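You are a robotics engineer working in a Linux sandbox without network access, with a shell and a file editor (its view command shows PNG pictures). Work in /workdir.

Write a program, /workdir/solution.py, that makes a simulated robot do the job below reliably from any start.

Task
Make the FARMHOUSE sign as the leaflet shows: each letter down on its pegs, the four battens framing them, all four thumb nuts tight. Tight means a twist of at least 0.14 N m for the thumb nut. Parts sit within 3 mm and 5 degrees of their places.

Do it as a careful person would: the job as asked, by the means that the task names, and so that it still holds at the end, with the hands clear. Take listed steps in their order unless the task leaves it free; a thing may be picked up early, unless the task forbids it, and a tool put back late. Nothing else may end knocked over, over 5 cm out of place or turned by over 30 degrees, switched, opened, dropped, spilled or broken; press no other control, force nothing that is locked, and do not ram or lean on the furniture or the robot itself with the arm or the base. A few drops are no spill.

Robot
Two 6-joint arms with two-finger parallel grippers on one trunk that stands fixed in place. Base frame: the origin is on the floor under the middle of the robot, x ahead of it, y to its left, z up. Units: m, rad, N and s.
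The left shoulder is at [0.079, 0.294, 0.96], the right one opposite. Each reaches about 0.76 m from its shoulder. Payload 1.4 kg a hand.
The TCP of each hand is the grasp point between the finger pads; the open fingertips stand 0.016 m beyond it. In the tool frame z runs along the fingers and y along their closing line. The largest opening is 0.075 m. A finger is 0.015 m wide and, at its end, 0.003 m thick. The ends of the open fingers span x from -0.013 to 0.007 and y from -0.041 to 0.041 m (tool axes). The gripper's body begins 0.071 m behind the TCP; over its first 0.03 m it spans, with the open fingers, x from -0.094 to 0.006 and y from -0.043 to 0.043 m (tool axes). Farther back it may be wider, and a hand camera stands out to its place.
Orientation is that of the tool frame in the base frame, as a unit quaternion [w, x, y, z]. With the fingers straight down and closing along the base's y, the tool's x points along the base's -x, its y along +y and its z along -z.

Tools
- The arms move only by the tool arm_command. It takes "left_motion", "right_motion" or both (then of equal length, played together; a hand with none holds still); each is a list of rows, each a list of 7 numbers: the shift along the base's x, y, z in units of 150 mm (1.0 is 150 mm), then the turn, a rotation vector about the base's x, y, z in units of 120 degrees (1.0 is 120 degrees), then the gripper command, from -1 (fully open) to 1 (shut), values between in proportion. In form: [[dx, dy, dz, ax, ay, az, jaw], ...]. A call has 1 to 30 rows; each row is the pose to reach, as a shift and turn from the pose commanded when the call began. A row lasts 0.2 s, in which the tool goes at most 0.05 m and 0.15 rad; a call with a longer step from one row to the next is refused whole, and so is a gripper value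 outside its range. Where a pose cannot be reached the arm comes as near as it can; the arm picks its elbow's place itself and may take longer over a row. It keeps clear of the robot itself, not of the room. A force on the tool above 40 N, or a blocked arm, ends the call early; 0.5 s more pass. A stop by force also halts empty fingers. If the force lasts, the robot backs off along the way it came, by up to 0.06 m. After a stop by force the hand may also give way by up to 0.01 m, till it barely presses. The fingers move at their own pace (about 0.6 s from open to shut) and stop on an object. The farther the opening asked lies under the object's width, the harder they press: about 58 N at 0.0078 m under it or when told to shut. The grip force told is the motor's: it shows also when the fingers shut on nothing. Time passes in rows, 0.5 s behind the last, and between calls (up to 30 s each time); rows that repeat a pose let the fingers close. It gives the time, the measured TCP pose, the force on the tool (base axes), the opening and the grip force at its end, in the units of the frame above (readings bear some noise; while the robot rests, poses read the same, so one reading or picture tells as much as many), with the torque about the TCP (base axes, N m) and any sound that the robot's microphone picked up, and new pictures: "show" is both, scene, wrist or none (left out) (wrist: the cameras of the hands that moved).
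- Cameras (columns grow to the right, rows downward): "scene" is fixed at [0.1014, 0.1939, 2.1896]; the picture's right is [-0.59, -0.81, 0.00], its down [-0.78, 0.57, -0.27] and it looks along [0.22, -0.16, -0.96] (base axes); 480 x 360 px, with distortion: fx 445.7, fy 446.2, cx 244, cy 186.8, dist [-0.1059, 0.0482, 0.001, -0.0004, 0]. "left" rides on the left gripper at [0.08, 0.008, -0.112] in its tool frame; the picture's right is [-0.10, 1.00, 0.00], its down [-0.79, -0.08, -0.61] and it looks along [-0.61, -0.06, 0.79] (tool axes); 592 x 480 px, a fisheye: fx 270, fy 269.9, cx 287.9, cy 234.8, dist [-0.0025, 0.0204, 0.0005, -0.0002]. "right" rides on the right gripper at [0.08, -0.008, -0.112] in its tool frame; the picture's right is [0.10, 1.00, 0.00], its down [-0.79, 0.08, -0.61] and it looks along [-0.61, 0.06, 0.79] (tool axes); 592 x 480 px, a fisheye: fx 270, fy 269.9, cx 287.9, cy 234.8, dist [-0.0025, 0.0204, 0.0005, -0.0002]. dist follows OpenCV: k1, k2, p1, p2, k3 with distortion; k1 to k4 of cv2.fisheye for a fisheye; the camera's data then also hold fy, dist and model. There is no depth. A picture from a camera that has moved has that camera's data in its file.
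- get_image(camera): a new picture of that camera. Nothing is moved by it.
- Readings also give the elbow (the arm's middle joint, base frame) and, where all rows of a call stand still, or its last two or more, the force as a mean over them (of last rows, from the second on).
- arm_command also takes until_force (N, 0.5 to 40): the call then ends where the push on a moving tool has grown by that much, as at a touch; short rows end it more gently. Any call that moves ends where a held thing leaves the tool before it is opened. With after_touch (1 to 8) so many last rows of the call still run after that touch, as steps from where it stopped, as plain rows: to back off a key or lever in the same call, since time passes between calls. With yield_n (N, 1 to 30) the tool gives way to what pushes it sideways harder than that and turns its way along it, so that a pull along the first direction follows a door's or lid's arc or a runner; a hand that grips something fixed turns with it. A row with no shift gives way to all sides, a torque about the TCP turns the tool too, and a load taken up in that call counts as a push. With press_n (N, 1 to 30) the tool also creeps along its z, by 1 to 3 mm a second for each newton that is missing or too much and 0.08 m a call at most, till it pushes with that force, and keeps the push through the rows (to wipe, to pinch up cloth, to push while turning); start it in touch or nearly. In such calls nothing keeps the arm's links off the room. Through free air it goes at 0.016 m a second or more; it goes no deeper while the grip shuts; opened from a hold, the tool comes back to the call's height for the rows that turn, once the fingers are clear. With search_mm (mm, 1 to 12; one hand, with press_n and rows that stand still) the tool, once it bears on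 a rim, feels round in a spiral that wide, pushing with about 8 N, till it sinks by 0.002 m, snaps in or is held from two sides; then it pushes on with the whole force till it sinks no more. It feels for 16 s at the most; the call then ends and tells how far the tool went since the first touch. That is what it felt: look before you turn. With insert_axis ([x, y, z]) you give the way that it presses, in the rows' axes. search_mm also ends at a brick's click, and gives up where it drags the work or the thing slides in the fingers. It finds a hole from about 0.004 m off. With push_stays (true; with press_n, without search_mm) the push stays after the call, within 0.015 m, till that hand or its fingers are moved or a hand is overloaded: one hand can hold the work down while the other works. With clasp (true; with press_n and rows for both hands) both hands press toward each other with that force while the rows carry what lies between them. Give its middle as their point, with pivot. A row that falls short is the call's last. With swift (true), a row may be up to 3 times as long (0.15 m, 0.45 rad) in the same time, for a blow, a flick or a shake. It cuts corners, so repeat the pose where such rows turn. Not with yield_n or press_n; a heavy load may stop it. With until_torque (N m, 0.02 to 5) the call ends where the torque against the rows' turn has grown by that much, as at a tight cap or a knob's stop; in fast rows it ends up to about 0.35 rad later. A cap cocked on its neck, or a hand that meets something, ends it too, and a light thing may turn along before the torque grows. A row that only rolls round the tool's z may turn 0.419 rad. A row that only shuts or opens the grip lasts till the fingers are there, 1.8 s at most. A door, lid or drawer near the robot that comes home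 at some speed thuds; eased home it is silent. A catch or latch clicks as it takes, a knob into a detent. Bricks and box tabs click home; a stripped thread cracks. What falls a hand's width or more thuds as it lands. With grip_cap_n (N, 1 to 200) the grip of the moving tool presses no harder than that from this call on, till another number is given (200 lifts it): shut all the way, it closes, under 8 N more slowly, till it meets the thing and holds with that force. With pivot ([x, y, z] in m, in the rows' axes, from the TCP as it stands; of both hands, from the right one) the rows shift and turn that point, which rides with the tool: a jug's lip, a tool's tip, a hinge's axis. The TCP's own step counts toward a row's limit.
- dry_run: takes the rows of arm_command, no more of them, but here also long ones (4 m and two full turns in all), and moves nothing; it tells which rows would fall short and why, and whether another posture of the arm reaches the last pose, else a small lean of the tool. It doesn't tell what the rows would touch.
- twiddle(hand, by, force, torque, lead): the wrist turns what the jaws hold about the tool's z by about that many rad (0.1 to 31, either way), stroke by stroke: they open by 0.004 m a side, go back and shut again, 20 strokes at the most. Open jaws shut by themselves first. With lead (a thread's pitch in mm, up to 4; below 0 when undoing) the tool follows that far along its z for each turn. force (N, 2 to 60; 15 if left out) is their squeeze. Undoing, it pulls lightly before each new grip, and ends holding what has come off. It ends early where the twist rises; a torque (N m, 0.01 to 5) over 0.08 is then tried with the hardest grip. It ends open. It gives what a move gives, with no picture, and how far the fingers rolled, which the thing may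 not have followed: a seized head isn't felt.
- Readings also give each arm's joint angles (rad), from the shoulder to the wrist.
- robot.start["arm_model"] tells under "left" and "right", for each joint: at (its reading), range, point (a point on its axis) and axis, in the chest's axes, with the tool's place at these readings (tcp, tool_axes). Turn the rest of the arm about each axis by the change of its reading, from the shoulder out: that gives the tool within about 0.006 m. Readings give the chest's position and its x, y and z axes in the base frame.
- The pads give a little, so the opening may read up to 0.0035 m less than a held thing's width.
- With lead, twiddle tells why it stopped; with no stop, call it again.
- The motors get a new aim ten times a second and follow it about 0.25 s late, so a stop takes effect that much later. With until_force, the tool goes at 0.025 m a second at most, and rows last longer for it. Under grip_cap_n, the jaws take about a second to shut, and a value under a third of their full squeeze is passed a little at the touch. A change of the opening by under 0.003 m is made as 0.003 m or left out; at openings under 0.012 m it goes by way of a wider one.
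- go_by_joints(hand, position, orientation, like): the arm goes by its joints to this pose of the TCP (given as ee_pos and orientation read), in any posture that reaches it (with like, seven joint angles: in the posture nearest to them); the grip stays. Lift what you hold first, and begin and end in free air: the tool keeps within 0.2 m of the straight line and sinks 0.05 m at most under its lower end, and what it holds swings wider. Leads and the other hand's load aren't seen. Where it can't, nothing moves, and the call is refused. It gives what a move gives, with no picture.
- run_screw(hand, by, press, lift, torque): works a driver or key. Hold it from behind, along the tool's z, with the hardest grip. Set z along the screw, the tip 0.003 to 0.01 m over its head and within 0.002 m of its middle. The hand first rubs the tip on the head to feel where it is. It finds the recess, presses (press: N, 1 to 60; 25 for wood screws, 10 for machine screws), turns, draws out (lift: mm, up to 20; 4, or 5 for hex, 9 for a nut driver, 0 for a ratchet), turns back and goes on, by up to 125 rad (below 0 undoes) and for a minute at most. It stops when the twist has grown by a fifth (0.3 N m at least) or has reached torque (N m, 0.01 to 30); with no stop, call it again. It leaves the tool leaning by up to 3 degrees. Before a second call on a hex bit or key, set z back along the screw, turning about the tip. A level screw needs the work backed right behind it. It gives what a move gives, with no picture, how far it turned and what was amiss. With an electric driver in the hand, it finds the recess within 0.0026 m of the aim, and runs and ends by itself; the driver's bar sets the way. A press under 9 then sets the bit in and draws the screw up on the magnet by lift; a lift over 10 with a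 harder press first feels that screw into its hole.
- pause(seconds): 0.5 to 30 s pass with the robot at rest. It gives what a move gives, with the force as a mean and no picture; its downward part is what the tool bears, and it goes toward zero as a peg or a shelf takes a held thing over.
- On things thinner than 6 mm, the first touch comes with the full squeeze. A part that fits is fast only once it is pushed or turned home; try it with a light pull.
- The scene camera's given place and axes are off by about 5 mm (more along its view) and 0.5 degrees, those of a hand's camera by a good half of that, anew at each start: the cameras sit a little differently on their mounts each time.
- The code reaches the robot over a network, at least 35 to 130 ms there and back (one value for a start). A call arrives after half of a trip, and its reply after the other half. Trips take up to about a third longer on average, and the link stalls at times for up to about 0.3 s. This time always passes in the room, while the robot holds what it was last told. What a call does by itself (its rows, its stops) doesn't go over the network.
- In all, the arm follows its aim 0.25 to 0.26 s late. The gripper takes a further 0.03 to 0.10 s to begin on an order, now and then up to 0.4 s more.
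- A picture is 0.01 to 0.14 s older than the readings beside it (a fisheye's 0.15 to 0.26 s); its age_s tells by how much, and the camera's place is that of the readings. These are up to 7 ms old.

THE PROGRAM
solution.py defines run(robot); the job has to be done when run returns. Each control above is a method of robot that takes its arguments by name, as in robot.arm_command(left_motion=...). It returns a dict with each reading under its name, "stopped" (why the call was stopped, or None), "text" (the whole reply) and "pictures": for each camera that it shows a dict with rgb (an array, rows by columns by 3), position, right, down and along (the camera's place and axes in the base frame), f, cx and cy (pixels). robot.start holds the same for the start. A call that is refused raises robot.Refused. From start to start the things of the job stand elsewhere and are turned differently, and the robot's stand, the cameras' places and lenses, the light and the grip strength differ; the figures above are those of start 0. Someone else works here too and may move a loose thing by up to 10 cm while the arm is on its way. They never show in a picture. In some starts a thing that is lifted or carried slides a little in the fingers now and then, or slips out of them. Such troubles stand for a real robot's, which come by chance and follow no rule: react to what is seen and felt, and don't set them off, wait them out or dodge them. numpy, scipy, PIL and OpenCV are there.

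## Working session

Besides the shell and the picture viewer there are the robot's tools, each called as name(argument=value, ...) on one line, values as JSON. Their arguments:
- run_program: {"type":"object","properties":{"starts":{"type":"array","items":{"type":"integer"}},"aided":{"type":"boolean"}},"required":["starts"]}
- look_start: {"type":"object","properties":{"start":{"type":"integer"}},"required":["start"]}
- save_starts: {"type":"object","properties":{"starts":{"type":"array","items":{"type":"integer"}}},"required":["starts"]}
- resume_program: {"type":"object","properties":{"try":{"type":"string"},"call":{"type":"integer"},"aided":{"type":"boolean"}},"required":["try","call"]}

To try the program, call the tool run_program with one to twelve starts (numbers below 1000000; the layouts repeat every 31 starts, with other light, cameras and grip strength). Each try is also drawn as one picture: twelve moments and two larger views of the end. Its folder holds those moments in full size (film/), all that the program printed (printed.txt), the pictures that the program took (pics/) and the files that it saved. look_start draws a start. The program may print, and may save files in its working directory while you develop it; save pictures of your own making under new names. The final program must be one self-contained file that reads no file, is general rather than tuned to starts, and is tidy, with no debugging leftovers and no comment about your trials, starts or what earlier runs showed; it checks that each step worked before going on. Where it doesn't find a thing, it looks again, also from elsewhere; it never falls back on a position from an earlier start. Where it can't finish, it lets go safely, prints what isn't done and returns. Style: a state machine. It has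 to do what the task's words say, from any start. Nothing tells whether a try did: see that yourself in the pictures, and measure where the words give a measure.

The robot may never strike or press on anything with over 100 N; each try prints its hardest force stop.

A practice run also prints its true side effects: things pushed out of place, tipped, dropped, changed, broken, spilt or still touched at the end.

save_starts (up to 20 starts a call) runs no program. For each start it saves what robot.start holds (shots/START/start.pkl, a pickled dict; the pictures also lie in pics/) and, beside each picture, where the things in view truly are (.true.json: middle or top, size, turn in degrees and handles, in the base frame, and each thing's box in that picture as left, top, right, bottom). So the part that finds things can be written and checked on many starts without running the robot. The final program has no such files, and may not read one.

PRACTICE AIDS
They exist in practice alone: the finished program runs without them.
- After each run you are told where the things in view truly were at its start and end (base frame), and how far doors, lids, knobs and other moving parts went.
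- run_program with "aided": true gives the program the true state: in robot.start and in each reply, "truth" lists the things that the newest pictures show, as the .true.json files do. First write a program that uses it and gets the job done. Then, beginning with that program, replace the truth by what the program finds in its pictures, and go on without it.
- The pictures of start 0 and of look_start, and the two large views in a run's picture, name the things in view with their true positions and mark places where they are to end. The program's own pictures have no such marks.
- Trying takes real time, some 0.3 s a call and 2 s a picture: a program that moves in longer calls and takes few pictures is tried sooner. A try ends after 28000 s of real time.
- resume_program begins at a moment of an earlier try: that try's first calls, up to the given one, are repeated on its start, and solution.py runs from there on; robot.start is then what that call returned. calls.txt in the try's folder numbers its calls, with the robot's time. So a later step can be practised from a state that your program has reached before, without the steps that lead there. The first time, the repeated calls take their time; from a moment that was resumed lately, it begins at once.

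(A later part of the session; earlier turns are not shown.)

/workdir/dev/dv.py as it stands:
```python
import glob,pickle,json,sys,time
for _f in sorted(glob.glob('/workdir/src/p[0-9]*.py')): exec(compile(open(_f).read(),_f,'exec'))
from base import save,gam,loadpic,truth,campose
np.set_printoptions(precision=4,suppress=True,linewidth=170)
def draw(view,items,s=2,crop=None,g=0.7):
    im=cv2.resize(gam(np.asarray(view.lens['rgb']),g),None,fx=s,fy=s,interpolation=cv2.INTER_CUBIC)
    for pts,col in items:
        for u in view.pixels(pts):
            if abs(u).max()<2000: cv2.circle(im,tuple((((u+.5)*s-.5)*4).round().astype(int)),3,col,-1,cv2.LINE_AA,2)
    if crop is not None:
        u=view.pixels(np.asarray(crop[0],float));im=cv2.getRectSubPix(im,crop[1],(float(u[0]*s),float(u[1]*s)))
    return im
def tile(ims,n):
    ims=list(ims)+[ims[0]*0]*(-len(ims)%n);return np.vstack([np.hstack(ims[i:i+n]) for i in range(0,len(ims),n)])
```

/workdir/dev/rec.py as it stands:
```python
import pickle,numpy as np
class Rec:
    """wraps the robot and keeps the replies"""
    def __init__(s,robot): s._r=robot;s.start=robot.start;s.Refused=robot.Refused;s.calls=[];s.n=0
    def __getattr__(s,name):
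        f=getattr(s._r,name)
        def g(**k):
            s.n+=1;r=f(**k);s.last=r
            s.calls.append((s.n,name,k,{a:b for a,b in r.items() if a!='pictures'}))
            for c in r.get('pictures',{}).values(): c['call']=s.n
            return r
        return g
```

View /workdir/v/t10.png

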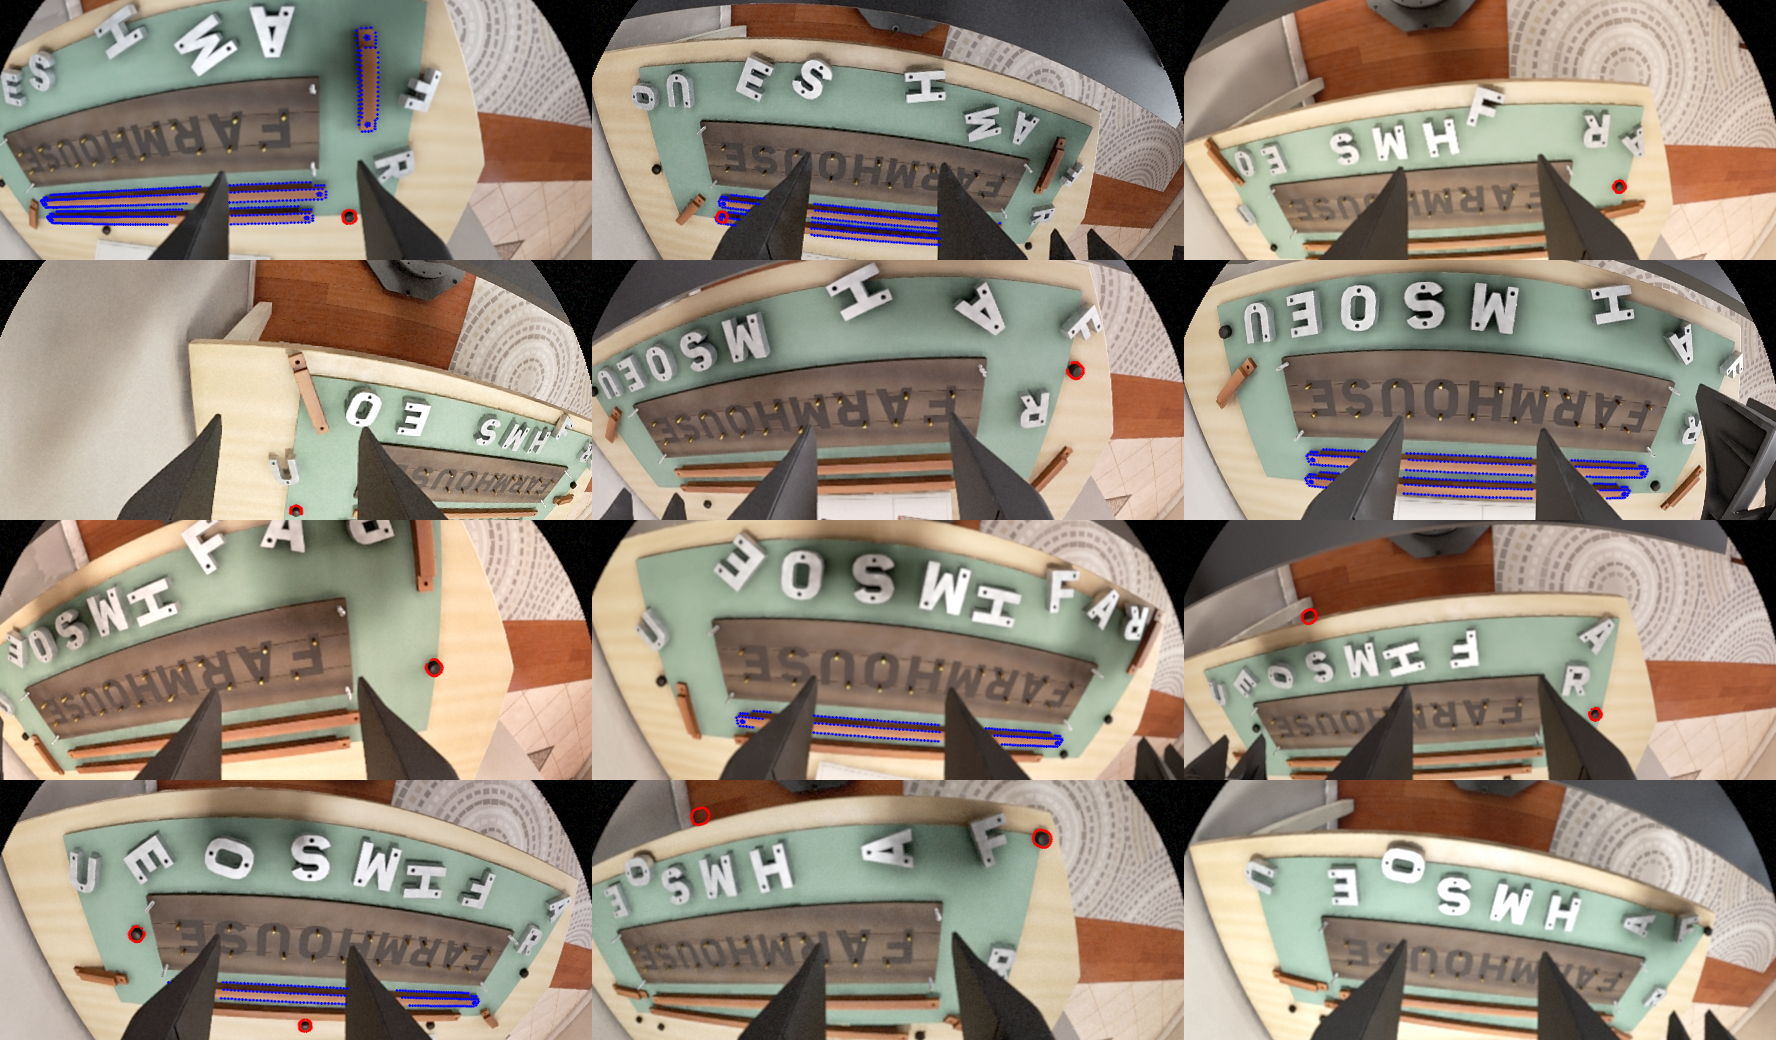

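```bash
cd /workdir; wc -l src/*.py dev/*.py solution.py; cat src/p1_geometry.py src/p2_shapes.py
```

```text
  139 src/p1_geometry.py
  251 src/p2_shapes.py
  177 src/p3_view.py
  214 src/p4_find.py
  252 src/p5_robot.py
    9 dev/a1.py
   22 dev/a2.py
    9 dev/a3.py
   33 dev/b1.py
   27 dev/b2.py
   22 dev/b3.py
   42 dev/b4.py
   30 dev/b5.py
   43 dev/b6.py
   97 dev/base.py
   19 dev/c1.py
   14 dev/dv.py
   40 dev/ef.py
   16 dev/glyph.py
   16 dev/h1.py
    9 dev/h2.py
   31 dev/h3.py
   20 dev/h4.py
   32 dev/h5.py
   27 dev/kin0.py
   12 dev/rec.py
    7 dev/s1.py
   17 dev/s2.py
    5 dev/s3.py
   11 dev/s4.py
   10 dev/s5.py
   17 dev/s6.py
    7 dev/t1.py
   16 dev/t10.py
   13 dev/t2.py
   34 dev/t3.py
   19 dev/t4.py
    6 dev/t5.py
   29 dev/t6.py
   12 dev/t7.py
   11 dev/t8.py
   16 dev/t9.py
   10 dev/u1.py
   37 solution.py
 1880 total
"""Builds the FARMHOUSE sign: nine letters, two short battens, two long battens, four thumb nuts.

Every part is found in the hand cameras' pictures, measured again in the fingers and steered onto
its pegs or studs against the board as the same picture shows it. Lengths are in metres and angles
in radians; the shapes of the parts are written in millimetres.
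"""
import cv2
import numpy as np
from numpy.linalg import norm

MM = 0.001
DEG = np.pi / 180
UP = np.array([0.0, 0.0, 1.0])
SIDES = ("left", "right")


# ---------------------------------------------------------------- rigid motions

def turn(vector):
    return cv2.Rodrigues(np.asarray(vector, float))[0]


def turn_vector(R):
    w = np.array([R[2, 1] - R[1, 2], R[0, 2] - R[2, 0], R[1, 0] - R[0, 1]]) / 2
    sine, cosine = norm(w), (np.trace(R) - 1) / 2
    if cosine < -0.99:
        return cv2.Rodrigues(R)[0].ravel()
    return w * (np.arctan2(sine, cosine) / sine if sine > 1e-12 else 1.0)


def frame(R=None, at=None):
    M = np.eye(4)
    if R is not None:
        M[:3, :3] = R
    if at is not None:
        M[:3, 3] = at
    return M


def shift(x=0.0, y=0.0, z=0.0):
    return frame(at=(x, y, z))


def flat(x, y, z, yaw):
    return frame(turn(UP * yaw), (x, y, z))


def small(d):
    """The motion for six numbers: a shift and a turn vector."""
    return frame(turn(d[3:6]), d[:3])


def six(M):
    return np.r_[M[:3, 3], turn_vector(M[:3, :3])]


def inverse(M):
    return frame(M[:3, :3].T, -M[:3, :3].T @ M[:3, 3])


def apply(M, points):
    return np.asarray(points) @ M[:3, :3].T + M[:3, 3]


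def between(A, B, share):
    R = turn(share * turn_vector(B[:3, :3] @ A[:3, :3].T)) @ A[:3, :3]
    return frame(R, A[:3, 3] + share * (B[:3, 3] - A[:3, 3]))


def yaw_of(M):
    return np.arctan2(M[1, 0], M[0, 0])


def tilt_of(M):
    return np.arccos(np.clip(M[2, 2], -1, 1))


def wrap(angle):
    return (angle + np.pi) % (2 * np.pi) - np.pi


def unit(v):
    return v / (norm(v, axis=-1, keepdims=True) + 1e-12)


def quaternion(R):
    v = turn_vector(R)
    return [float(a) for a in np.r_[np.cos(norm(v) / 2), unit(v) * np.sin(norm(v) / 2)]]


# ---------------------------------------------------------------- the arm's links

DOWN = np.diag([-1.0, 1.0, -1.0])
JOINT_AXES = np.array([[0, 0, 1], [0, 1, 0], [0, 1, 0], [0, 1, 0], [1, 0, 0], [0, 0, 1]], float)
JOINT_POINTS = np.array([[60, 0, 0], [80, 0, 0], [80, 0, 264], [325, 0, 324], [325, 0, 250], [325, 0, 250]]) * MM
TOOL_AT_ZERO = frame(DOWN, np.array([281, 0, 83.7]) * MM)
SHOULDER = {"left": np.array([0, 0.3, 0.96]), "right": np.array([0, -0.3, 0.96])}
UPPER_ARM, FOREARM, WRIST = 0.264, np.hypot(0.245, 0.06), 0.074
ELBOW_STRAIGHT = -np.arctan2(0.245, 0.06)
JOINT_LOW = np.array([-1.9, -1.0, ELBOW_STRAIGHT + 0.16, -88 * DEG, -88 * DEG, -118 * DEG])
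JOINT_HIGH = np.array([1.9, 1.9, 1.3, 88 * DEG, 88 * DEG, 118 * DEG])


def forward(side, q, with_jacobian=False):
    M = frame(at=SHOULDER[side])
    axes, points = [], []
    for axis, point, angle in zip(JOINT_AXES, JOINT_POINTS, q):
        axes.append(M[:3, :3] @ axis)
        points.append(apply(M, point))
        R = turn(axis * angle)
        M = M @ frame(R, point - R @ point)
    M = M @ TOOL_AT_ZERO
    if not with_jacobian:
        return M
    return M, np.vstack([np.cross(axes, M[:3, 3] - np.array(points)).T, np.transpose(axes)])


def backward(side, M):
    """The joint angles of a tool pose, elbow up; beyond its reach the arm is taken as stretched."""
    R = M[:3, :3] @ DOWN
    wrist = M[:3, 3] - SHOULDER[side] + R @ (JOINT_POINTS[5] - TOOL_AT_ZERO[:3, 3]) - JOINT_POINTS[0]
    swing = np.arctan2(wrist[1], wrist[0])
    Q = turn(-swing * UP) @ R
    pitch = np.arctan2(Q[0, 2], Q[2, 2])
    x = np.hypot(wrist[0], wrist[1]) - 0.02 + WRIST * np.sin(pitch)
    z = wrist[2] + WRIST * np.cos(pitch)
    a, b = UPPER_ARM, FOREARM
    d = np.clip(np.hypot(x, z), 0.05, a + b - 1e-9)
    shoulder = np.arctan2(x, z) - np.arccos((a * a + d * d - b * b) / (2 * a * d))
    elbow = np.pi - np.arccos((a * a + b * b - d * d) / (2 * a * b)) + ELBOW_STRAIGHT
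    return np.array([swing, shoulder, elbow, pitch - shoulder - elbow,
                     -np.arcsin(np.clip(Q[1, 2], -1, 1)), np.arctan2(Q[1, 0], Q[1, 1])])


def pointing(yaw, pitch=0.0, lean=0.0):
    """Fingers down, the camera looking toward yaw; pitch lifts the fingers that way, lean sideways."""
    return turn(UP * yaw) @ turn([0, -pitch, 0]) @ turn([lean, 0, 0]) @ DOWN


# ---------------------------------------------------------------- the shapes of the parts

RED, GREEN, TIN, ORANGE, BRASS, LIGHT, DIM = range(7)
ALWAYS, NEAR_SIDE, FAR_SIDE = 0, 1, -1


def arc(x, y, radius, start, end, pieces):
    angles = np.linspace(start, end, pieces + 1) * DEG
    return list(zip(x + radius * np.cos(angles), y + radius * np.sin(angles)))


def twice(points):
    return points + [(-x, -y) for x, y in points]


def box(length, width, x=0.0):
    return [(x + a * length / 2, b * width / 2) for a, b in ((-1, -1), (1, -1), (1, 1), (-1, 1))]


def edges_along(points, channel, step, margin=1.0, when=ALWAYS, closed=True):
    """Samples of a line in mm, as rows: place, direction, channel, when it shows.

    In the picture the channel has to rise toward the line's right, as seen from above.
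    """
    points = np.asarray(points, float)
    rows = []
    for a, b in zip(points if closed else points[:-1], np.roll(points, -1, 0)):
        length = norm(b - a)
        end = min(margin, length / 2)
        count = max(1, round((length - 2 * end) / step))
        for s in end + (np.arange(count) + 0.5) * (length - 2 * end) / count:
            rows.append(np.r_[(a + s / length * (b - a)) * MM, (b - a) / length, channel, when])
    return np.array(rows)


def at_height(points, z):
    return np.c_[np.asarray(points, float), np.full(len(points), z)]


def hole_edges(x, y, z, channel):
    return edges_along(at_height(arc(x, y, HOLE / 2, 360, 0, 10)[:-1], z), channel, 2.0)


def moved(edges, M):
    return np.c_[apply(M, edges[:, :3]), edges[:, 3:6] @ M[:3, :3].T, edges[:, 6:]]


class Shape:
    """An outline drawn out to a height, with its origin in the middle."""

    GRID, BORDER = 0.5, 12.0

    def __init__(self, name, kind, loops, height, holes, grips, symmetric=False):
        self.name, self.kind, self.loops, self.symmetric = name, kind, loops, symmetric
        self.height = height * MM
        self.holes = np.array(holes, float) * MM
        self.grips = grips
        self.outline = np.array(loops[0], float) * MM
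        self.radius = norm(self.outline, axis=1).max()
        self.corner = np.array(loops[0], float).min(0) - self.BORDER
        columns, rows = (-2 * self.corner / self.GRID + 1).astype(int)
        inside = np.zeros((rows, columns), np.uint8)
        polygons = [np.int32((np.array(loop) - self.corner) / self.GRID * 16) for loop in loops]
        cv2.fillPoly(inside, polygons, 1, shift=4)
        gap = cv2.distanceTransform(1 - inside, cv2.DIST_L2, 5) - cv2.distanceTransform(inside, cv2.DIST_L2, 5)
        self.gaps = gap * self.GRID * MM
        self.edges = None

    def gap(self, points):
        """The distance of points from the solid, below zero within it."""
        cell = (points[..., :2] / MM - self.corner) / self.GRID
        near = np.clip(cell, 0, np.array(self.gaps.shape[::-1]) - 1)
        index = np.rint(near).astype(int)
        level = self.gaps[index[..., 1], index[..., 0]] + norm(cell - near, axis=-1) * self.GRID * MM
        return np.maximum(level, np.abs(points[..., 2]) - self.height / 2)

    def corners(self):
        return np.vstack([at_height(self.outline, z * self.height / 2) for z in (-1, 1)])


WORD = "FARMHOUSE"
HOLE = 6.0
LETTER_PITCH, LETTER_HEIGHT = 60.0, 16.0
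BATTEN_WIDTH, BATTEN_HEIGHT = 20.0, 18.0
BOARD_LENGTH, BOARD_WIDTH, BOARD_HEIGHT = 600.0, 134.0, 10.0
STUD_X, STUD_Y = 290.0, 57.0
PEG_HEIGHT, PEG_RADIUS = 14.5 * MM, 2.4 * MM
STUD_HEIGHT, STUD_RADIUS = 28.0 * MM, 2.5 * MM
MAT_HEIGHT = 8.0 * MM

HALF_S = [(22.2, 16.8), (19, 22.7), (14.8, 26.2), (10.2, 28.3), (5, 29), (-5, 29), (-10.6, 28.1), (-15.6, 25.7),
          (-19.6, 21.8), (-22.2, 16.8), (-23, 11.2), (-22.1, 5.6), (-19.5, 0.5), (-15.6, -3.2), (-10.5, -5.7),
          (-5, -6.3), (5.1, -6.2), (8.9, -7.4), (10.8, -11.4), (8.7, -15.3), (5.1, -16.3), (-5.1, -16.3),
          (-8.7, -15.3), (-10.9, -11.5)]
BOWL = arc(-5, -11, 18, 180, 270, 3) + arc(5, -11, 18, 270, 360, 3)
INNER_BOWL = arc(5, -11, 5, 360, 270, 2) + arc(-5, -11, 5, 270, 180, 2)
OUTLINES = {
    "F": [[(-21.5, -29), (-8.5, -29), (-8.5, -8), (14.5, -8), (14.5, 4), (-8.5, 4), (-8.5, 16), (21.5, 16),
           (21.5, 29), (-21.5, 29)]],
    "A": [[(-24, -29), (-10, -29), (-7.25, -18), (7.25, -18), (10, -29), (24, -29), (8, 29), (-8, 29)],
          [(4.5, -7), (-4.5, -7), (0, 11)]],
    "R": [[(-23, -29), (-10, -29), (-10, -8), (-4, -8), (8, -29), (23, -29), (10.4, -7.1)]
          + arc(7, 6, 14, -60, 0, 2) + arc(7, 15, 14, 0, 90, 3) + [(-23, 29)],
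          [(7, 4), (-10, 4), (-10, 17), (7, 17)]],
    "M": [[(-25, -29), (-12.5, -29), (-12.5, 5), (-4, -19), (4, -19), (12.5, 5), (12.5, -29), (25, -29),
           (25, 29), (10, 29), (0, 0), (-10, 29), (-25, 29)]],
    "H": [twice([(-23, -29), (-10, -29), (-10, -6), (10, -6), (10, -29), (23, -29)])],
    "O": [twice(BOWL), twice(INNER_BOWL)],
    "U": [BOWL + [(23, 29), (10, 29)] + INNER_BOWL + [(-10, 29), (-23, 29)]],
    "S": [twice(HALF_S)],
    "E": [[(-21.5, -29), (21.5, -29), (21.5, -16), (-8.5, -16), (-8.5, -6), (14.5, -6), (14.5, 6), (-8.5, 6),
           (-8.5, 16), (21.5, 16), (21.5, 29), (-21.5, 29)]],
}
LETTER_HOLES = {
    "F": [(-15, -21), (13.5, 22.5)], "A": [(-15, -21), (0, 21)], "R": [(11, -21), (-16.5, 21.5)],
    "M": [(-18.8, -21), (18, 22)], "H": [(-16.5, -21), (16.5, 21)], "O": [(0, -22.5), (0, 22.5)],
    "U": [(0, -22.5), (-16.5, 21)], "S": [(0, -22.5), (0, 22.5)], "E": [(13.5, -22.5), (13.5, 22.5)],
}
# A grip is: x and y of its middle, the direction in which the fingers close (degrees), its width.
LETTER_GRIPS = {
    "F": [(-3.5, -2, 0, 36), (-15, 0, 90, 58)],
    "A": [(0, -4, 0, 37)],
    "R": [(-1, 9, 0, 44), (-16, 0, 90, 58)],
    "M": [(0, 0, 0, 50), (-18.5, 0, 90, 58), (18.5, 0, 90, 58)],
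    "H": [(0, 0, 0, 46), (-16.5, 0, 90, 58), (16.5, 0, 90, 58)],
    "O": [(0, 0, 0, 46), (0, 0, 90, 58)],
    "U": [(0, 0, 0, 46)],
    "S": [(0, 0, 90, 58)],
    "E": [(-3.5, 0, 0, 36), (-3, 0, 90, 58)],
}


def letter_shape(name):
    shape = Shape(name, "letter", OUTLINES[name], LETTER_HEIGHT, LETTER_HOLES[name], LETTER_GRIPS[name],
                  symmetric=name in "HOS")
    top = LETTER_HEIGHT / 2
    shape.edges = np.vstack([edges_along(at_height(loop, top), TIN, 2.0) for loop in shape.loops]
                            + [hole_edges(x, y, top, TIN) for x, y in LETTER_HOLES[name]])
    return shape


LETTERS = {name: letter_shape(name) for name in WORD}


def letter_place(name):
    """Where a letter belongs, in the board's frame: its top's middle, x along the word."""
    return shift((WORD.index(name) - 4) * LETTER_PITCH * MM, 0, LETTER_HEIGHT * MM / 2)


BOARD = Shape("board", "board", [box(BOARD_LENGTH, BOARD_WIDTH)], BOARD_HEIGHT, [], [])
BOARD.edges = np.vstack(
    [edges_along(at_height(np.array(loop) + letter_place(name)[:2, 3] / MM, 0), RED, 3.0, 1.5)
     for name in WORD for loop in OUTLINES[name]]
    + [edges_along(at_height(BOARD.loops[0], 0), GREEN, 4.0, 3.0, FAR_SIDE),
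       edges_along(at_height(BOARD.loops[0], -BOARD_HEIGHT), GREEN, 4.0, 3.0, NEAR_SIDE)])
PEGS = np.vstack([apply(letter_place(name), at_height(LETTERS[name].holes, -LETTER_HEIGHT * MM / 2)) for name in WORD])
STUDS = np.array([[a * STUD_X, b * STUD_Y, 0] for a in (-1, 1) for b in (-1, 1)]) * MM


MAT = Shape("mat", "mat", [box(860, 340)], MAT_HEIGHT / MM, [], [])
MAT_PLACE = shift(0, 3 * MM, -BOARD_HEIGHT * MM - MAT_HEIGHT / 2)
PIN = Shape("pin", "pin", [arc(0, 0, 2.5, 0, 360, 8)[:-1]], 2 * PEG_HEIGHT / MM, [], [])
STUD = Shape("stud", "pin", [arc(0, 0, 2.5, 0, 360, 8)[:-1]], 2 * STUD_HEIGHT / MM, [], [])


def batten_shape(name, length, lap_below):
    """A batten with a half lap and a hole at each end; the lap is its lower or its upper half."""
    end, half, top = length / 2, BATTEN_WIDTH / 2, BATTEN_HEIGHT / 2
    holes = [(-end + half, 0), (end - half, 0)]
    shape = Shape(name, name, [box(length, BATTEN_WIDTH)], BATTEN_HEIGHT, holes, [(0, 0, 90, BATTEN_WIDTH)], True)
    body = box(length - 2 * BATTEN_WIDTH, BATTEN_WIDTH)
    rows = [hole_edges(x, y, 0 if lap_below else top, DIM) for x, y in holes]
    upper, lower = (body, shape.loops[0]) if lap_below else (shape.loops[0], body)
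    for sign in (1, -1):
        lap = np.array([(end - 2 * half, -half), (end, -half), (end, half), (end - 2 * half, half)]) * sign
        when = FAR_SIDE if lap_below else NEAR_SIDE
        rows.append(edges_along(at_height(lap, 0), ORANGE, 2.0, 1.5, when, closed=False))
    outer = edges_along(at_height(upper, top), ORANGE, 3.0, 1.5, FAR_SIDE)
    under = edges_along(at_height(lower, -top), ORANGE, 3.0, 1.5, NEAR_SIDE)
    rows += [outer[np.abs(outer[:, 3]) > (0.5 if lap_below else -1)],
             under[np.abs(under[:, 3]) > (-1 if lap_below else 0.5)],
             edges_along(at_height(upper, top), DIM, 3.0, 1.5, NEAR_SIDE)]
    shape.edges = np.vstack(rows)
    return shape


SHORT = batten_shape("short batten", BOARD_WIDTH, lap_below=True)
LONG = batten_shape("long batten", BOARD_LENGTH, lap_below=False)

# A thumb nut is two round bodies, given as (radius, height) pairs: the knob and the collar.
NUT_BODIES = [[(11, -4), (11, 6), (8.5, 9)], [(7, -9), (7, -4)]]
NUT = Shape("thumb nut", "nut", [arc(0, 0, 11, 0, 360, 16)[:-1]], 18.0, [(0, 0)], [])


def nut_edges(eye):
    """The outline of a nut as it shows from the eye, in the nut's frame."""
    ahead = unit(eye)
    right = unit(np.cross([0.36, 0.48, 0.8] if abs(ahead[2]) < 0.3 else [1, 0, 0], ahead))
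    plane = np.array([right, np.cross(ahead, right)])

    def on_plane(points):
        return np.float32((points - eye) @ plane.T / ((eye - points) @ ahead)[:, None] * norm(eye) / MM)

    hulls = []
    for body in NUT_BODIES:
        points = np.vstack([at_height(arc(0, 0, radius, 0, 360, 24)[:-1], z) for radius, z in body])
        hulls.append(points[cv2.convexHull(on_plane(points * MM), returnPoints=False)[:, 0]])
    rows = []
    for own, other in (hulls, hulls[::-1]):
        edges, cover = edges_along(own, LIGHT, 1.5, 0.0), on_plane(other * MM)
        rows.append(edges[[cv2.pointPolygonTest(cover, point.tolist(), True) < -0.3 for point in on_plane(edges[:, :3])]])
    return np.vstack(rows)


def post_edges(feet, radius, low, high, channel, eye):
    """The two sides of upright round posts, as they show from the eye."""
    rows = []
    for foot in feet:
        toward = unit((eye - foot) * [1, 1, 0])
        across = np.cross(UP, toward)
        for z in np.arange(low, high, 2 * MM):
            for sign in (1, -1):
                rows.append(np.r_[foot + sign * radius * across + z * UP, sign * UP, channel, ALWAYS])
    return np.array(rows).reshape(-1, 8)


# One finger in the tool's frame, with the jaws shut: the outer edge on the camera's side, and the
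# far edge of its pad.
FINGER_BACK = np.array([(6.5, 2.0, 15.6), (6.5, 2.9, 12), (6.5, 4.9, 0), (6.5, 7, -12), (6.5, 12.9, -26),
                        (6.5, 18.2, -38), (6.5, 24, -56)])
FINGER_PAD = np.array([(4.5, 0, 16), (-4.5, 0, 16), (-8.5, 0, 13), (-21.5, 0.4, -0.5), (-35.5, 1.3, -16),
                       (-52, 2.2, -34)])


def finger_edges(opening):
    rows = []
    for sign in (1, -1):
        for line, way in ((FINGER_BACK[:-1], -sign), (FINGER_PAD[:-1], sign)):
            line = (line + [0, opening / MM / 2, 0]) * [1, sign, 1]
            rows.append(edges_along(line[::way], LIGHT, 1.5, 0.3, closed=False))
    return np.vstack(rows)


def nominal_mount(side):
    """The hand camera in the tool's frame."""
    s = 1 if side == "left" else -1
    u, _, v = np.linalg.svd(np.array([[-0.0985 * s, 0.995, 0], [-0.787, -0.078 * s, -0.612],
                                      [-0.609, -0.060 * s, 0.791]]).T)
    return frame(u @ v, (0.08, 0.008 * s, -0.1113))
```

```bash
cd /workdir; cat src/p3_view.py src/p4_find.py
```

```text
# ---------------------------------------------------------------- pictures

def sample(image, pixels):
    grid = pixels.astype(np.float32).reshape(len(pixels), -1, 2)
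    values = cv2.remap(image, grid[..., 0], grid[..., 1], cv2.INTER_CUBIC)
    return values.reshape(pixels.shape[:-1] + image.shape[2:])


class Fit:
    """A pose found in a picture, with the share of its edges that agree and their number."""

    def __init__(self, pose, share=0.0, count=0, information=None):
        self.pose, self.share, self.count, self.information = pose, share, count, information

    @property
    def merit(self):
        """Edges that agree, less twice those that do not."""
        return self.count * (3 - 2 / max(self.share, 0.01))


class View:
    """A picture of a hand camera, with the pose of the tool that carries the camera."""

    def __init__(self, picture, tool, mount, opening, gains):
        self.lens = picture
        self.tool, self.mount, self.opening = tool, mount, opening
        self.rgb = cv2.GaussianBlur(np.asarray(picture["rgb"], np.float32), (0, 0), 0.6) * np.float32(gains)
        r, g, b = cv2.split(self.rgb)
        self.channels = {RED: r, GREEN: g, TIN: 1.5 * g - 2 * b - 0.5 * r, ORANGE: 1.8 * g - 1.3 * r, BRASS: 2 * b - r - g,
                         LIGHT: (r + g + b) / 3, DIM: -r}
        self.level = cv2.GaussianBlur(self.channels[LIGHT], (0, 0), 1.5) + 15

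    @property
    def camera(self):
        return self.tool @ self.mount

    @property
    def eye(self):
        return self.camera[:3, 3]

    def project(self, points):
        """Pixels of points in the camera's frame."""
        k = self.lens["dist"]
        off = np.hypot(points[..., 0], points[..., 1]) + 1e-12
        angle = np.arctan2(off, points[..., 2])
        a2 = angle * angle
        scale = angle * (1 + a2 * (k[0] + a2 * (k[1] + a2 * (k[2] + a2 * k[3])))) / off
        return np.stack([points[..., 0] * scale * self.lens["f"] + self.lens["cx"],
                         points[..., 1] * scale * self.lens["fy"] + self.lens["cy"]], -1)

    def pixels(self, points):
        return self.project(apply(inverse(self.camera), points))

    def inside(self, pixels, margin=4):
        rows, columns = self.rgb.shape[:2]
        u, v = pixels[..., 0], pixels[..., 1]
        return ((u > margin) & (u < columns - margin) & (v > margin) & (v < rows - margin)
                & (np.hypot(u - self.lens["cx"], v - self.lens["cy"]) < 1.11 * self.lens["f"] - margin))

    def past_fingers(self, points, margin=0.01):
        """Which points, in the tool's frame, the hand does not hide."""
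        eye = self.mount[:3, 3]

        def bearing(p):
            d = p - eye
            return np.arctan2(-d[..., 0], d[..., 2]), d[..., 1] / (np.hypot(d[..., 0], d[..., 2]) + 1e-9)

        ahead, across = bearing(points)
        free = ahead < 50 * DEG
        for sign in (1, -1):
            lines = [bearing((line * MM + [0, self.opening / 2, 0]) * [1, sign, 1])
                     for line in (FINGER_BACK, FINGER_PAD, FINGER_BACK * [1, 0, 1])]
            spans = np.array([np.interp(ahead, *line) for line in lines])
            beyond = np.maximum(sign * points[..., 1], sign * eye[1]) > self.opening / 2 - 2 * MM
            free &= ~(beyond & (ahead > lines[0][0][0] - margin) & (across > spans.min(0) - margin)
                      & (across < spans.max(0) + margin))
        return free

    def shows(self, points, solids=()):
        """Which points lie in the picture, hidden neither by the hand nor by (shape, pose) solids."""
        seen = self.inside(self.pixels(points)) & self.past_fingers(apply(inverse(self.tool), points))
        for shape, pose in solids:
            which = np.flatnonzero(seen)
            start, eye = apply(inverse(pose), points[which]), apply(inverse(pose), self.eye)
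            way = unit(eye - start)
            reach = shape.radius + shape.height
            near = norm(np.cross(start, way), axis=1) < reach
            which, start, way = which[near], start[near], way[near]
            rise = np.where(np.abs(way[:, 2]) < 0.2, 0.2, way[:, 2])
            heights = np.linspace(-0.5, 0.5, 9) * shape.height
            along = np.maximum((heights - start[:, 2:]) / rise[:, None], 0)
            seen[which] = shape.gap(start[:, None] + along[..., None] * way[:, None]).min(1) > 1.5 * MM
        return seen

    def visible_edges(self, edges, pose, solids=()):
        world = moved(edges, pose)
        facing = np.sign((np.cross(world[:, 3:6], pose[:3, 2]) * (self.eye - world[:, :3])).sum(1))
        keep = (edges[:, 7] == ALWAYS) | (edges[:, 7] == facing)
        return edges[keep][self.shows(world[keep, :3], solids)]

    def search(self, edges, X, reach):
        """Looks across each edge, at X in the camera's frame, for the step in its channel."""
        points = apply(X, edges[:, :3])
        at = self.project(points)
        along = unit(self.project(points + 1e-4 * edges[:, 3:6] @ X[:3, :3].T) - at)
        across = np.c_[-along[:, 1], along[:, 0]]
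        steps = np.arange(-reach - 1.5, reach + 1.6, 0.5)
        lines = at[:, None] + steps[None, :, None] * across[:, None]
        profile = np.zeros(lines.shape[:2], np.float32)
        for channel in np.unique(edges[:, 6]):
            own = edges[:, 6] == channel
            for offset in (-1, 0, 1):
                profile[own] += sample(self.channels[channel], lines[own] + offset * along[own, None]) / 3
        slope, steps = profile[:, 4:] - profile[:, :-4], steps[2:-2]
        peak = (slope[:, 1:-1] >= slope[:, :-2]) & (slope[:, 1:-1] >= slope[:, 2:])
        merit = np.where(peak, slope[:, 1:-1], 0) * np.exp(-0.5 * (steps[1:-1] / reach) ** 2)
        best, row = merit.argmax(1) + 1, np.arange(len(edges))
        a, b, c = slope[row, best - 1], slope[row, best], slope[row, best + 1]
        offset = steps[best] + np.clip(0.25 * (a - c) / np.minimum(a - 2 * b + c, -1e-6), -0.5, 0.5)
        found = at + offset[:, None] * across
        contrast = b / np.maximum(sample(self.level, found[:, None])[:, 0], 15)
        weight = np.clip(contrast / 0.12, 0, 1) * (contrast > 0.04) * peak[row, best - 1] * self.inside(found)
        return found, across, weight

    def align(self, edges, X, prior, reaches, start=None):
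        """Moves edges from X in the camera's frame onto the picture; prior weighs the move."""
        pose = X if start is None else start
        if len(edges) < 8:
            return Fit(pose, information=np.zeros((6, 6)))
        points = edges[:, :3]
        families = edges[:, 6:7] == np.unique(edges[:, 6])
        swell = np.zeros(families.shape[1])
        stiffness = np.diag(np.r_[np.zeros(6), np.full(len(swell), 4.0)])
        stiffness[:6, :6] = prior
        for reach in reaches:
            found, across, weight = self.search(edges, pose, reach)
            for step in range(3):
                seen = apply(pose, points)
                at = self.project(seen)
                slopes = np.stack([((self.project(seen + 1e-5 * axis) - at) * across).sum(1) / 1e-5
                                   for axis in pose[:3, :3].T], 1)
                J = np.c_[slopes, np.cross(points, slopes), families]
                error = ((found - at) * across).sum(1) - families @ swell
                spread = max(0.4, 0.35 * reach * 0.65 ** step)
                w = weight / (1 + (error / spread) ** 2) ** 1.5 / max(0.7, spread) ** 2
                H = J.T @ (J * w[:, None])
                d = np.linalg.solve(H + stiffness, J.T @ (w * error) - stiffness @ np.r_[six(inverse(X) @ pose), swell])
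                pose, swell = pose @ small(d), swell + d[6:]
        agree = (np.abs(error) < 0.9) & (weight > 0)
        information = H[:6, :6] - H[:6, 6:] @ np.linalg.solve((H + stiffness)[6:, 6:], H[6:, :6])
        return Fit(pose, agree.mean(), int(agree.sum()), information)

    def fit(self, edges, pose, spread, reaches, solids=(), start=None):
        """Fits edges near a pose in the base frame; spread is its doubt, in its own axes.

        The edges of a round thing are given as a function of the eye's place.
        """
        to_camera = inverse(self.camera)
        prior = np.diag(1 / np.square(spread))
        fit = Fit(pose if start is None else start)
        for part in (reaches[:-2], reaches[-2:]):
            if len(part):
                own = edges(apply(inverse(fit.pose), self.eye)) if callable(edges) else edges
                shown = self.visible_edges(own, fit.pose, solids)
                fit = self.align(shown, to_camera @ pose, prior, part, to_camera @ fit.pose)
                fit.pose = self.camera @ fit.pose
        return fit

    def from_above(self, xs, ys, z):
        """The picture laid onto a level grid, and where that grid is in sight."""
        x, y = np.meshgrid(xs, ys)
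        points = np.stack([x, y, np.full_like(x, z)], -1)
        pixels = self.pixels(points)
        seen = self.inside(pixels) & self.past_fingers(apply(inverse(self.tool), points), 0.02)
        return sample(self.rgb, pixels), seen


# ---------------------------------------------------------------- finding the parts

CELL = 2 * MM
LYING = np.array([8 * MM, 8 * MM, 8 * MM, 0.25, 0.25, 0.25])
TEMPLATES = {}


def ramp(value, low, high):
    return np.clip((value - low) / (high - low), 0, 1)


def level_grid(view, z, around, reach):
    """The picture from above on a grid of CELL, with its axes and where it is in sight."""
    steps = np.arange(-round(reach / CELL) * 2, round(reach / CELL) * 2) * CELL / 2
    rgb, seen = view.from_above(around[0] + steps, around[1] + steps, z)
    size = (len(steps) // 2,) * 2
    seen = cv2.resize(seen.astype(np.float32), size, interpolation=cv2.INTER_AREA) > 0.9
    steps = steps[::2] + CELL / 4
    return np.maximum(cv2.resize(rgb, size, interpolation=cv2.INTER_AREA), 0), seen, around[0] + steps, around[1] + steps


def templates(shape):
    """The inward directions along a shape's top outline, at every turn."""
    if shape.name not in TEMPLATES:
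        edges = np.vstack([edges_along(at_height(loop, 0), TIN, 1.0, 0.0) for loop in shape.loops])
        half = int(shape.radius / CELL) + 2
        TEMPLATES[shape.name] = []
        for yaw in np.arange(0, 180 if shape.symmetric else 360, 10) * DEG:
            turned = moved(edges, flat(0, 0, 0, yaw))
            cells = np.rint(turned[:, :2] / CELL).astype(int) + half
            image = np.zeros((2 * half + 1, 2 * half + 1, 2), np.float32)
            np.add.at(image, (cells[:, 1], cells[:, 0]), np.c_[-turned[:, 4], turned[:, 3]] / len(edges))
            TEMPLATES[shape.name].append((yaw, image))
    return TEMPLATES[shape.name]


def peaks(score, count, apart, least):
    score = score.copy()
    for _ in range(count):
        _, best, _, (column, row) = cv2.minMaxLoc(score)
        if best < least:
            return
        yield row, column
        cv2.circle(score, (column, row), apart, 0, -1)


def fit_lying(view, shape, pose, solids=()):
    """Fits a part that lies about level at a pose, or leans over an edge there."""
    pixel = norm(view.eye - pose[:3, 3]) / view.lens["f"]
    wide = float(np.clip(4 * MM / pixel, 4, 9))
    reaches = (wide, wide * 0.7, 3, 2, 2)
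    best = view.fit(shape.edges, pose, LYING, reaches, solids)
    if 0.4 < best.share < 0.88:
        for angle in np.arange(0, 360, 60) * DEG:
            leaning = pose @ small([0, 0, 0, 0.3 * np.cos(angle), 0.3 * np.sin(angle), 0])
            fit = view.fit(shape.edges, pose, LYING, reaches, solids, start=leaning)
            if fit.count > best.count + 2:
                best = fit
    return best


def find_letters(view, names, mat, around, reach, tries=2):
    """Yields (name, fit) for what looks like one of these letters, lying face up."""
    top = mat + LETTER_HEIGHT * MM - 2 * MM
    rgb, seen, xs, ys = level_grid(view, top, around, reach)
    r, g, b = cv2.split(rgb + 10)
    tin = ramp(b / g, 0.88, 1.0) * ramp(r / g, 0.82, 0.94) * ramp(r / g, 1.45, 1.25) * ramp(b, 35, 70) * seen
    image = cv2.GaussianBlur(np.log(b) + 0.5 * tin.astype(np.float32), (0, 0), 0.8)
    slope = np.dstack([cv2.Sobel(image, -1, 1, 0), cv2.Sobel(image, -1, 0, 1)]) / 8
    slope *= cv2.erode(seen.astype(np.uint8), np.ones((3, 3)))[..., None] / (norm(slope, axis=2, keepdims=True) + 0.05)
    likely = cv2.blur(tin, (21, 21)) > 0.12
    if not likely.any():
        return
    left, upper, width, height = cv2.boundingRect(likely.astype(np.uint8))
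    for name in names:
        shape = LETTERS[name]
        half = len(templates(shape)[0][1]) // 2
        window = np.pad(slope, ((half, half), (half, half), (0, 0)))[upper:upper + height + 2 * half,
                                                                    left:left + width + 2 * half]
        scores = np.array([cv2.matchTemplate(window, image, cv2.TM_CCORR) for _, image in templates(shape)])
        scores *= likely[upper:upper + height, left:left + width]
        for row, column in peaks(scores.max(0), tries, 12, 0.28):
            yaw = templates(shape)[scores[:, row, column].argmax()][0]
            pose = flat(xs[left + column], ys[upper + row], top - shape.height / 2, yaw)
            fit = fit_lying(view, shape, pose)
            if fit.share > 0.6 and fit.count > 0.45 * len(shape.edges):
                yield name, fit


def find_battens(view, shape, mat, around, reach, yaws):
    """Yields fits for what looks like a batten of this shape, turned by one of the yaws."""
    middle = mat + shape.height / 2
    rgb, seen, xs, ys = level_grid(view, middle, around, reach)
    r, g, _ = cv2.split(rgb + 5)
    orange = ((2 * ramp(r / g, 1.3, 1.5) - 1) * seen).astype(np.float32)
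    if (orange > 0.5).sum() < 300:
        return
    length = round(2 * shape.outline[:, 0].max() / CELL)
    margin = length // 2
    orange = np.pad(orange, margin)
    centre = (len(orange) - 1) / 2

    def total(image, along, across):
        return cv2.boxFilter(image, -1, (along, across), normalize=False, borderType=cv2.BORDER_CONSTANT)

    best, best_yaw = np.zeros_like(orange), np.zeros_like(orange)
    for yaw in yaws:
        spin = cv2.getRotationMatrix2D((centre, centre), yaw / DEG, 1)
        turned = cv2.warpAffine(orange, spin, orange.shape)
        caps = total(turned, length + 24, 7) - total(turned, length + 6, 7)
        sides = total(turned, length, 29) - total(turned, length, 23)
        score = (total(turned, length - 4, 7) - 2 * caps - 0.5 * sides) / 7
        score = cv2.warpAffine(score, spin, orange.shape, flags=cv2.WARP_INVERSE_MAP)
        best_yaw[score > best] = yaw
        best = np.maximum(best, score)
    for _ in range(3):
        _, score, _, (column, row) = cv2.minMaxLoc(best)
        if score < (100 if shape is SHORT else 170):
            return
        pose = flat(xs[0] + (column - margin) * CELL, ys[0] + (row - margin) * CELL, middle, best_yaw[row, column])
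        span = 2 * margin * pose[:2, 0]
        cv2.line(best, np.int32([column, row] - span), np.int32([column, row] + span), 0, 25)
        fit = max((fit_lying(view, shape, pose @ shift(slide * MM)) for slide in (0, -6, 6)), key=lambda f: f.count)
        if fit.share > 0.6 and holes_seen(view, shape, fit.pose) >= (2 if shape is SHORT else 1):
            yield fit


def holes_seen(view, shape, pose):
    """How many of a batten's holes show as dark spots where they should."""
    seen = 0
    for x, y in shape.holes / MM:
        spots = at_height([(x, y)] + arc(x, y, 6.5, 0, 360, 8)[:-1], 0 if shape is SHORT else BATTEN_HEIGHT / 2)
        spots = apply(pose, spots * MM)
        if view.shows(spots).all():
            red = sample(view.channels[RED], view.pixels(spots)[:, None])[:, 0]
            seen += red[0] < 0.8 * np.median(red[1:])
    return seen


def find_nuts(view, mat, around, reach):
    """Yields fits for round black things of a nut's size, taken as upright."""
    rgb, seen, xs, ys = level_grid(view, mat + 6 * MM, around, reach)
    r, g, b = cv2.split(rgb + 5)
    ground = ((b < 0.95 * g) & (r < 1.3 * g) & (g > 60) & seen).astype(np.float32)
    ground_near = cv2.blur(ground, (25, 25))
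    level = cv2.blur(g * ground, (25, 25)) / (ground_near + 1e-3)
    dark = (np.maximum(r, g) < 0.55 * level) & seen & (ground_near > 0.3)
    dark = cv2.morphologyEx(dark.astype(np.uint8), cv2.MORPH_OPEN, cv2.getStructuringElement(cv2.MORPH_ELLIPSE, (7, 7)))
    _, _, stats, centres = cv2.connectedComponentsWithStats(dark)
    for (*_, area), (column, row) in zip(stats[1:], centres[1:]):
        if 50 < area < 330:
            at = np.array([xs[0] + column * CELL, ys[0] + row * CELL, mat + 6 * MM])
            fit = view.fit(nut_edges, frame(at=at), [0.01, 0.01, 0.004, 0.01, 0.01, 0.01], (5, 4, 3, 2, 2))
            if fit.share > 0.6 and fit.count > 20:
                yield fit


def board_edges(view, board, solids=()):
    """The board's edges in sight, in the frame of the tool."""
    eye = apply(inverse(board), view.eye)
    edges = np.vstack([BOARD.edges, post_edges(PEGS, PEG_RADIUS, 4 * MM, 11 * MM, BRASS, eye)])
    return moved(view.visible_edges(edges, board, solids), inverse(view.tool) @ board)


def fit_board(view, board, doubt, reaches, solids=()):
    """Fits the tool's pose to the board; doubt is the covariance of that pose in the tool's axes."""
    to_camera = inverse(view.mount)
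    fit = view.align(board_edges(view, board, solids), to_camera, np.linalg.inv(doubt), reaches)
    fit.pose = view.tool @ inverse(view.mount @ fit.pose)
    return fit


def find_board(view, height):
    """The board's pose from its dark shape on the mat and its print, or None."""
    cell = 4 * MM
    along, across = np.arange(-0.6, 0.6, cell), np.arange(-0.3, 0.3, cell)
    middle = np.array([view.eye[0] + 0.15, 0])
    width, length = round(BOARD_WIDTH * MM / cell), round(BOARD_LENGTH * MM / cell)
    rgb, seen = view.from_above(middle[0] + across, middle[1] + along, height)
    r, g, _ = cv2.split(np.maximum(rgb, 1))
    dark = (ramp(g / np.percentile(g[seen], 70), 0.75, 0.5) * ramp(r / g, 1.9, 1.6) - 0.5) * seen
    maps = np.dstack([dark, ramp(r / g, 1.1, 1.0) * ramp(g, 40, 70) * seen]).astype(np.float32)
    yaws, scores = np.arange(-12, 13, 2) * DEG, []
    for yaw in yaws:
        spin = cv2.getRotationMatrix2D((len(across) / 2, len(along) / 2), yaw / DEG, 1)
        turned = cv2.warpAffine(maps, spin, dark.shape[::-1])
        inner = cv2.boxFilter(turned, -1, (width, length), normalize=False)
        ring = cv2.boxFilter(turned, -1, (width + 8, length + 16), normalize=False) - inner
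        scores.append(inner[..., 0] - inner[..., 1] + ring[..., 1] - ring[..., 0])
    scores = np.array(scores)
    rim = BOARD.edges[BOARD.edges[:, 6] == GREEN]
    loose = np.array([0.03, 0.03, 0.01, 0.04, 0.04, 0.1])
    for row, column in peaks(scores.max(0), 3, width // 2, 1):
        yaw = yaws[scores[:, row, column].argmax()]
        guess = flat(*(middle + turn(UP * yaw)[:2, :2] @ [across[column], along[row]]), height, yaw - np.pi / 2)
        for slide in (0, 12, -12, 24, -24, 36, -36, 48, -48, 60, -60):
            fit = view.fit(rim, guess @ shift(slide * MM), loose, (8, 8, 8, 5, 3))
            fit = view.fit(BOARD.edges, fit.pose, loose, (8, 6, 4, 2, 2))
            if fit.share > 0.8 and fit.count > 300:
                return fit.pose
    return None


def colour_gains(view, board):
    """Gains that give the mat beside the board its usual colour, or None."""
    spots = [(x, y) for x in np.arange(-0.3, 0.3, 0.01) for y in (-0.085, -0.078, 0.078)]
    spots = apply(board, at_height(spots, -BOARD_HEIGHT * MM))
    spots = spots[view.shows(spots)]
    if len(spots) < 30:
        return None
    colours = sample(view.rgb, view.pixels(spots)[:, None])[:, 0] + 1
    return np.array([0.8, 1, 0.89]) / np.median(colours / colours[:, 1:2], axis=0)
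```

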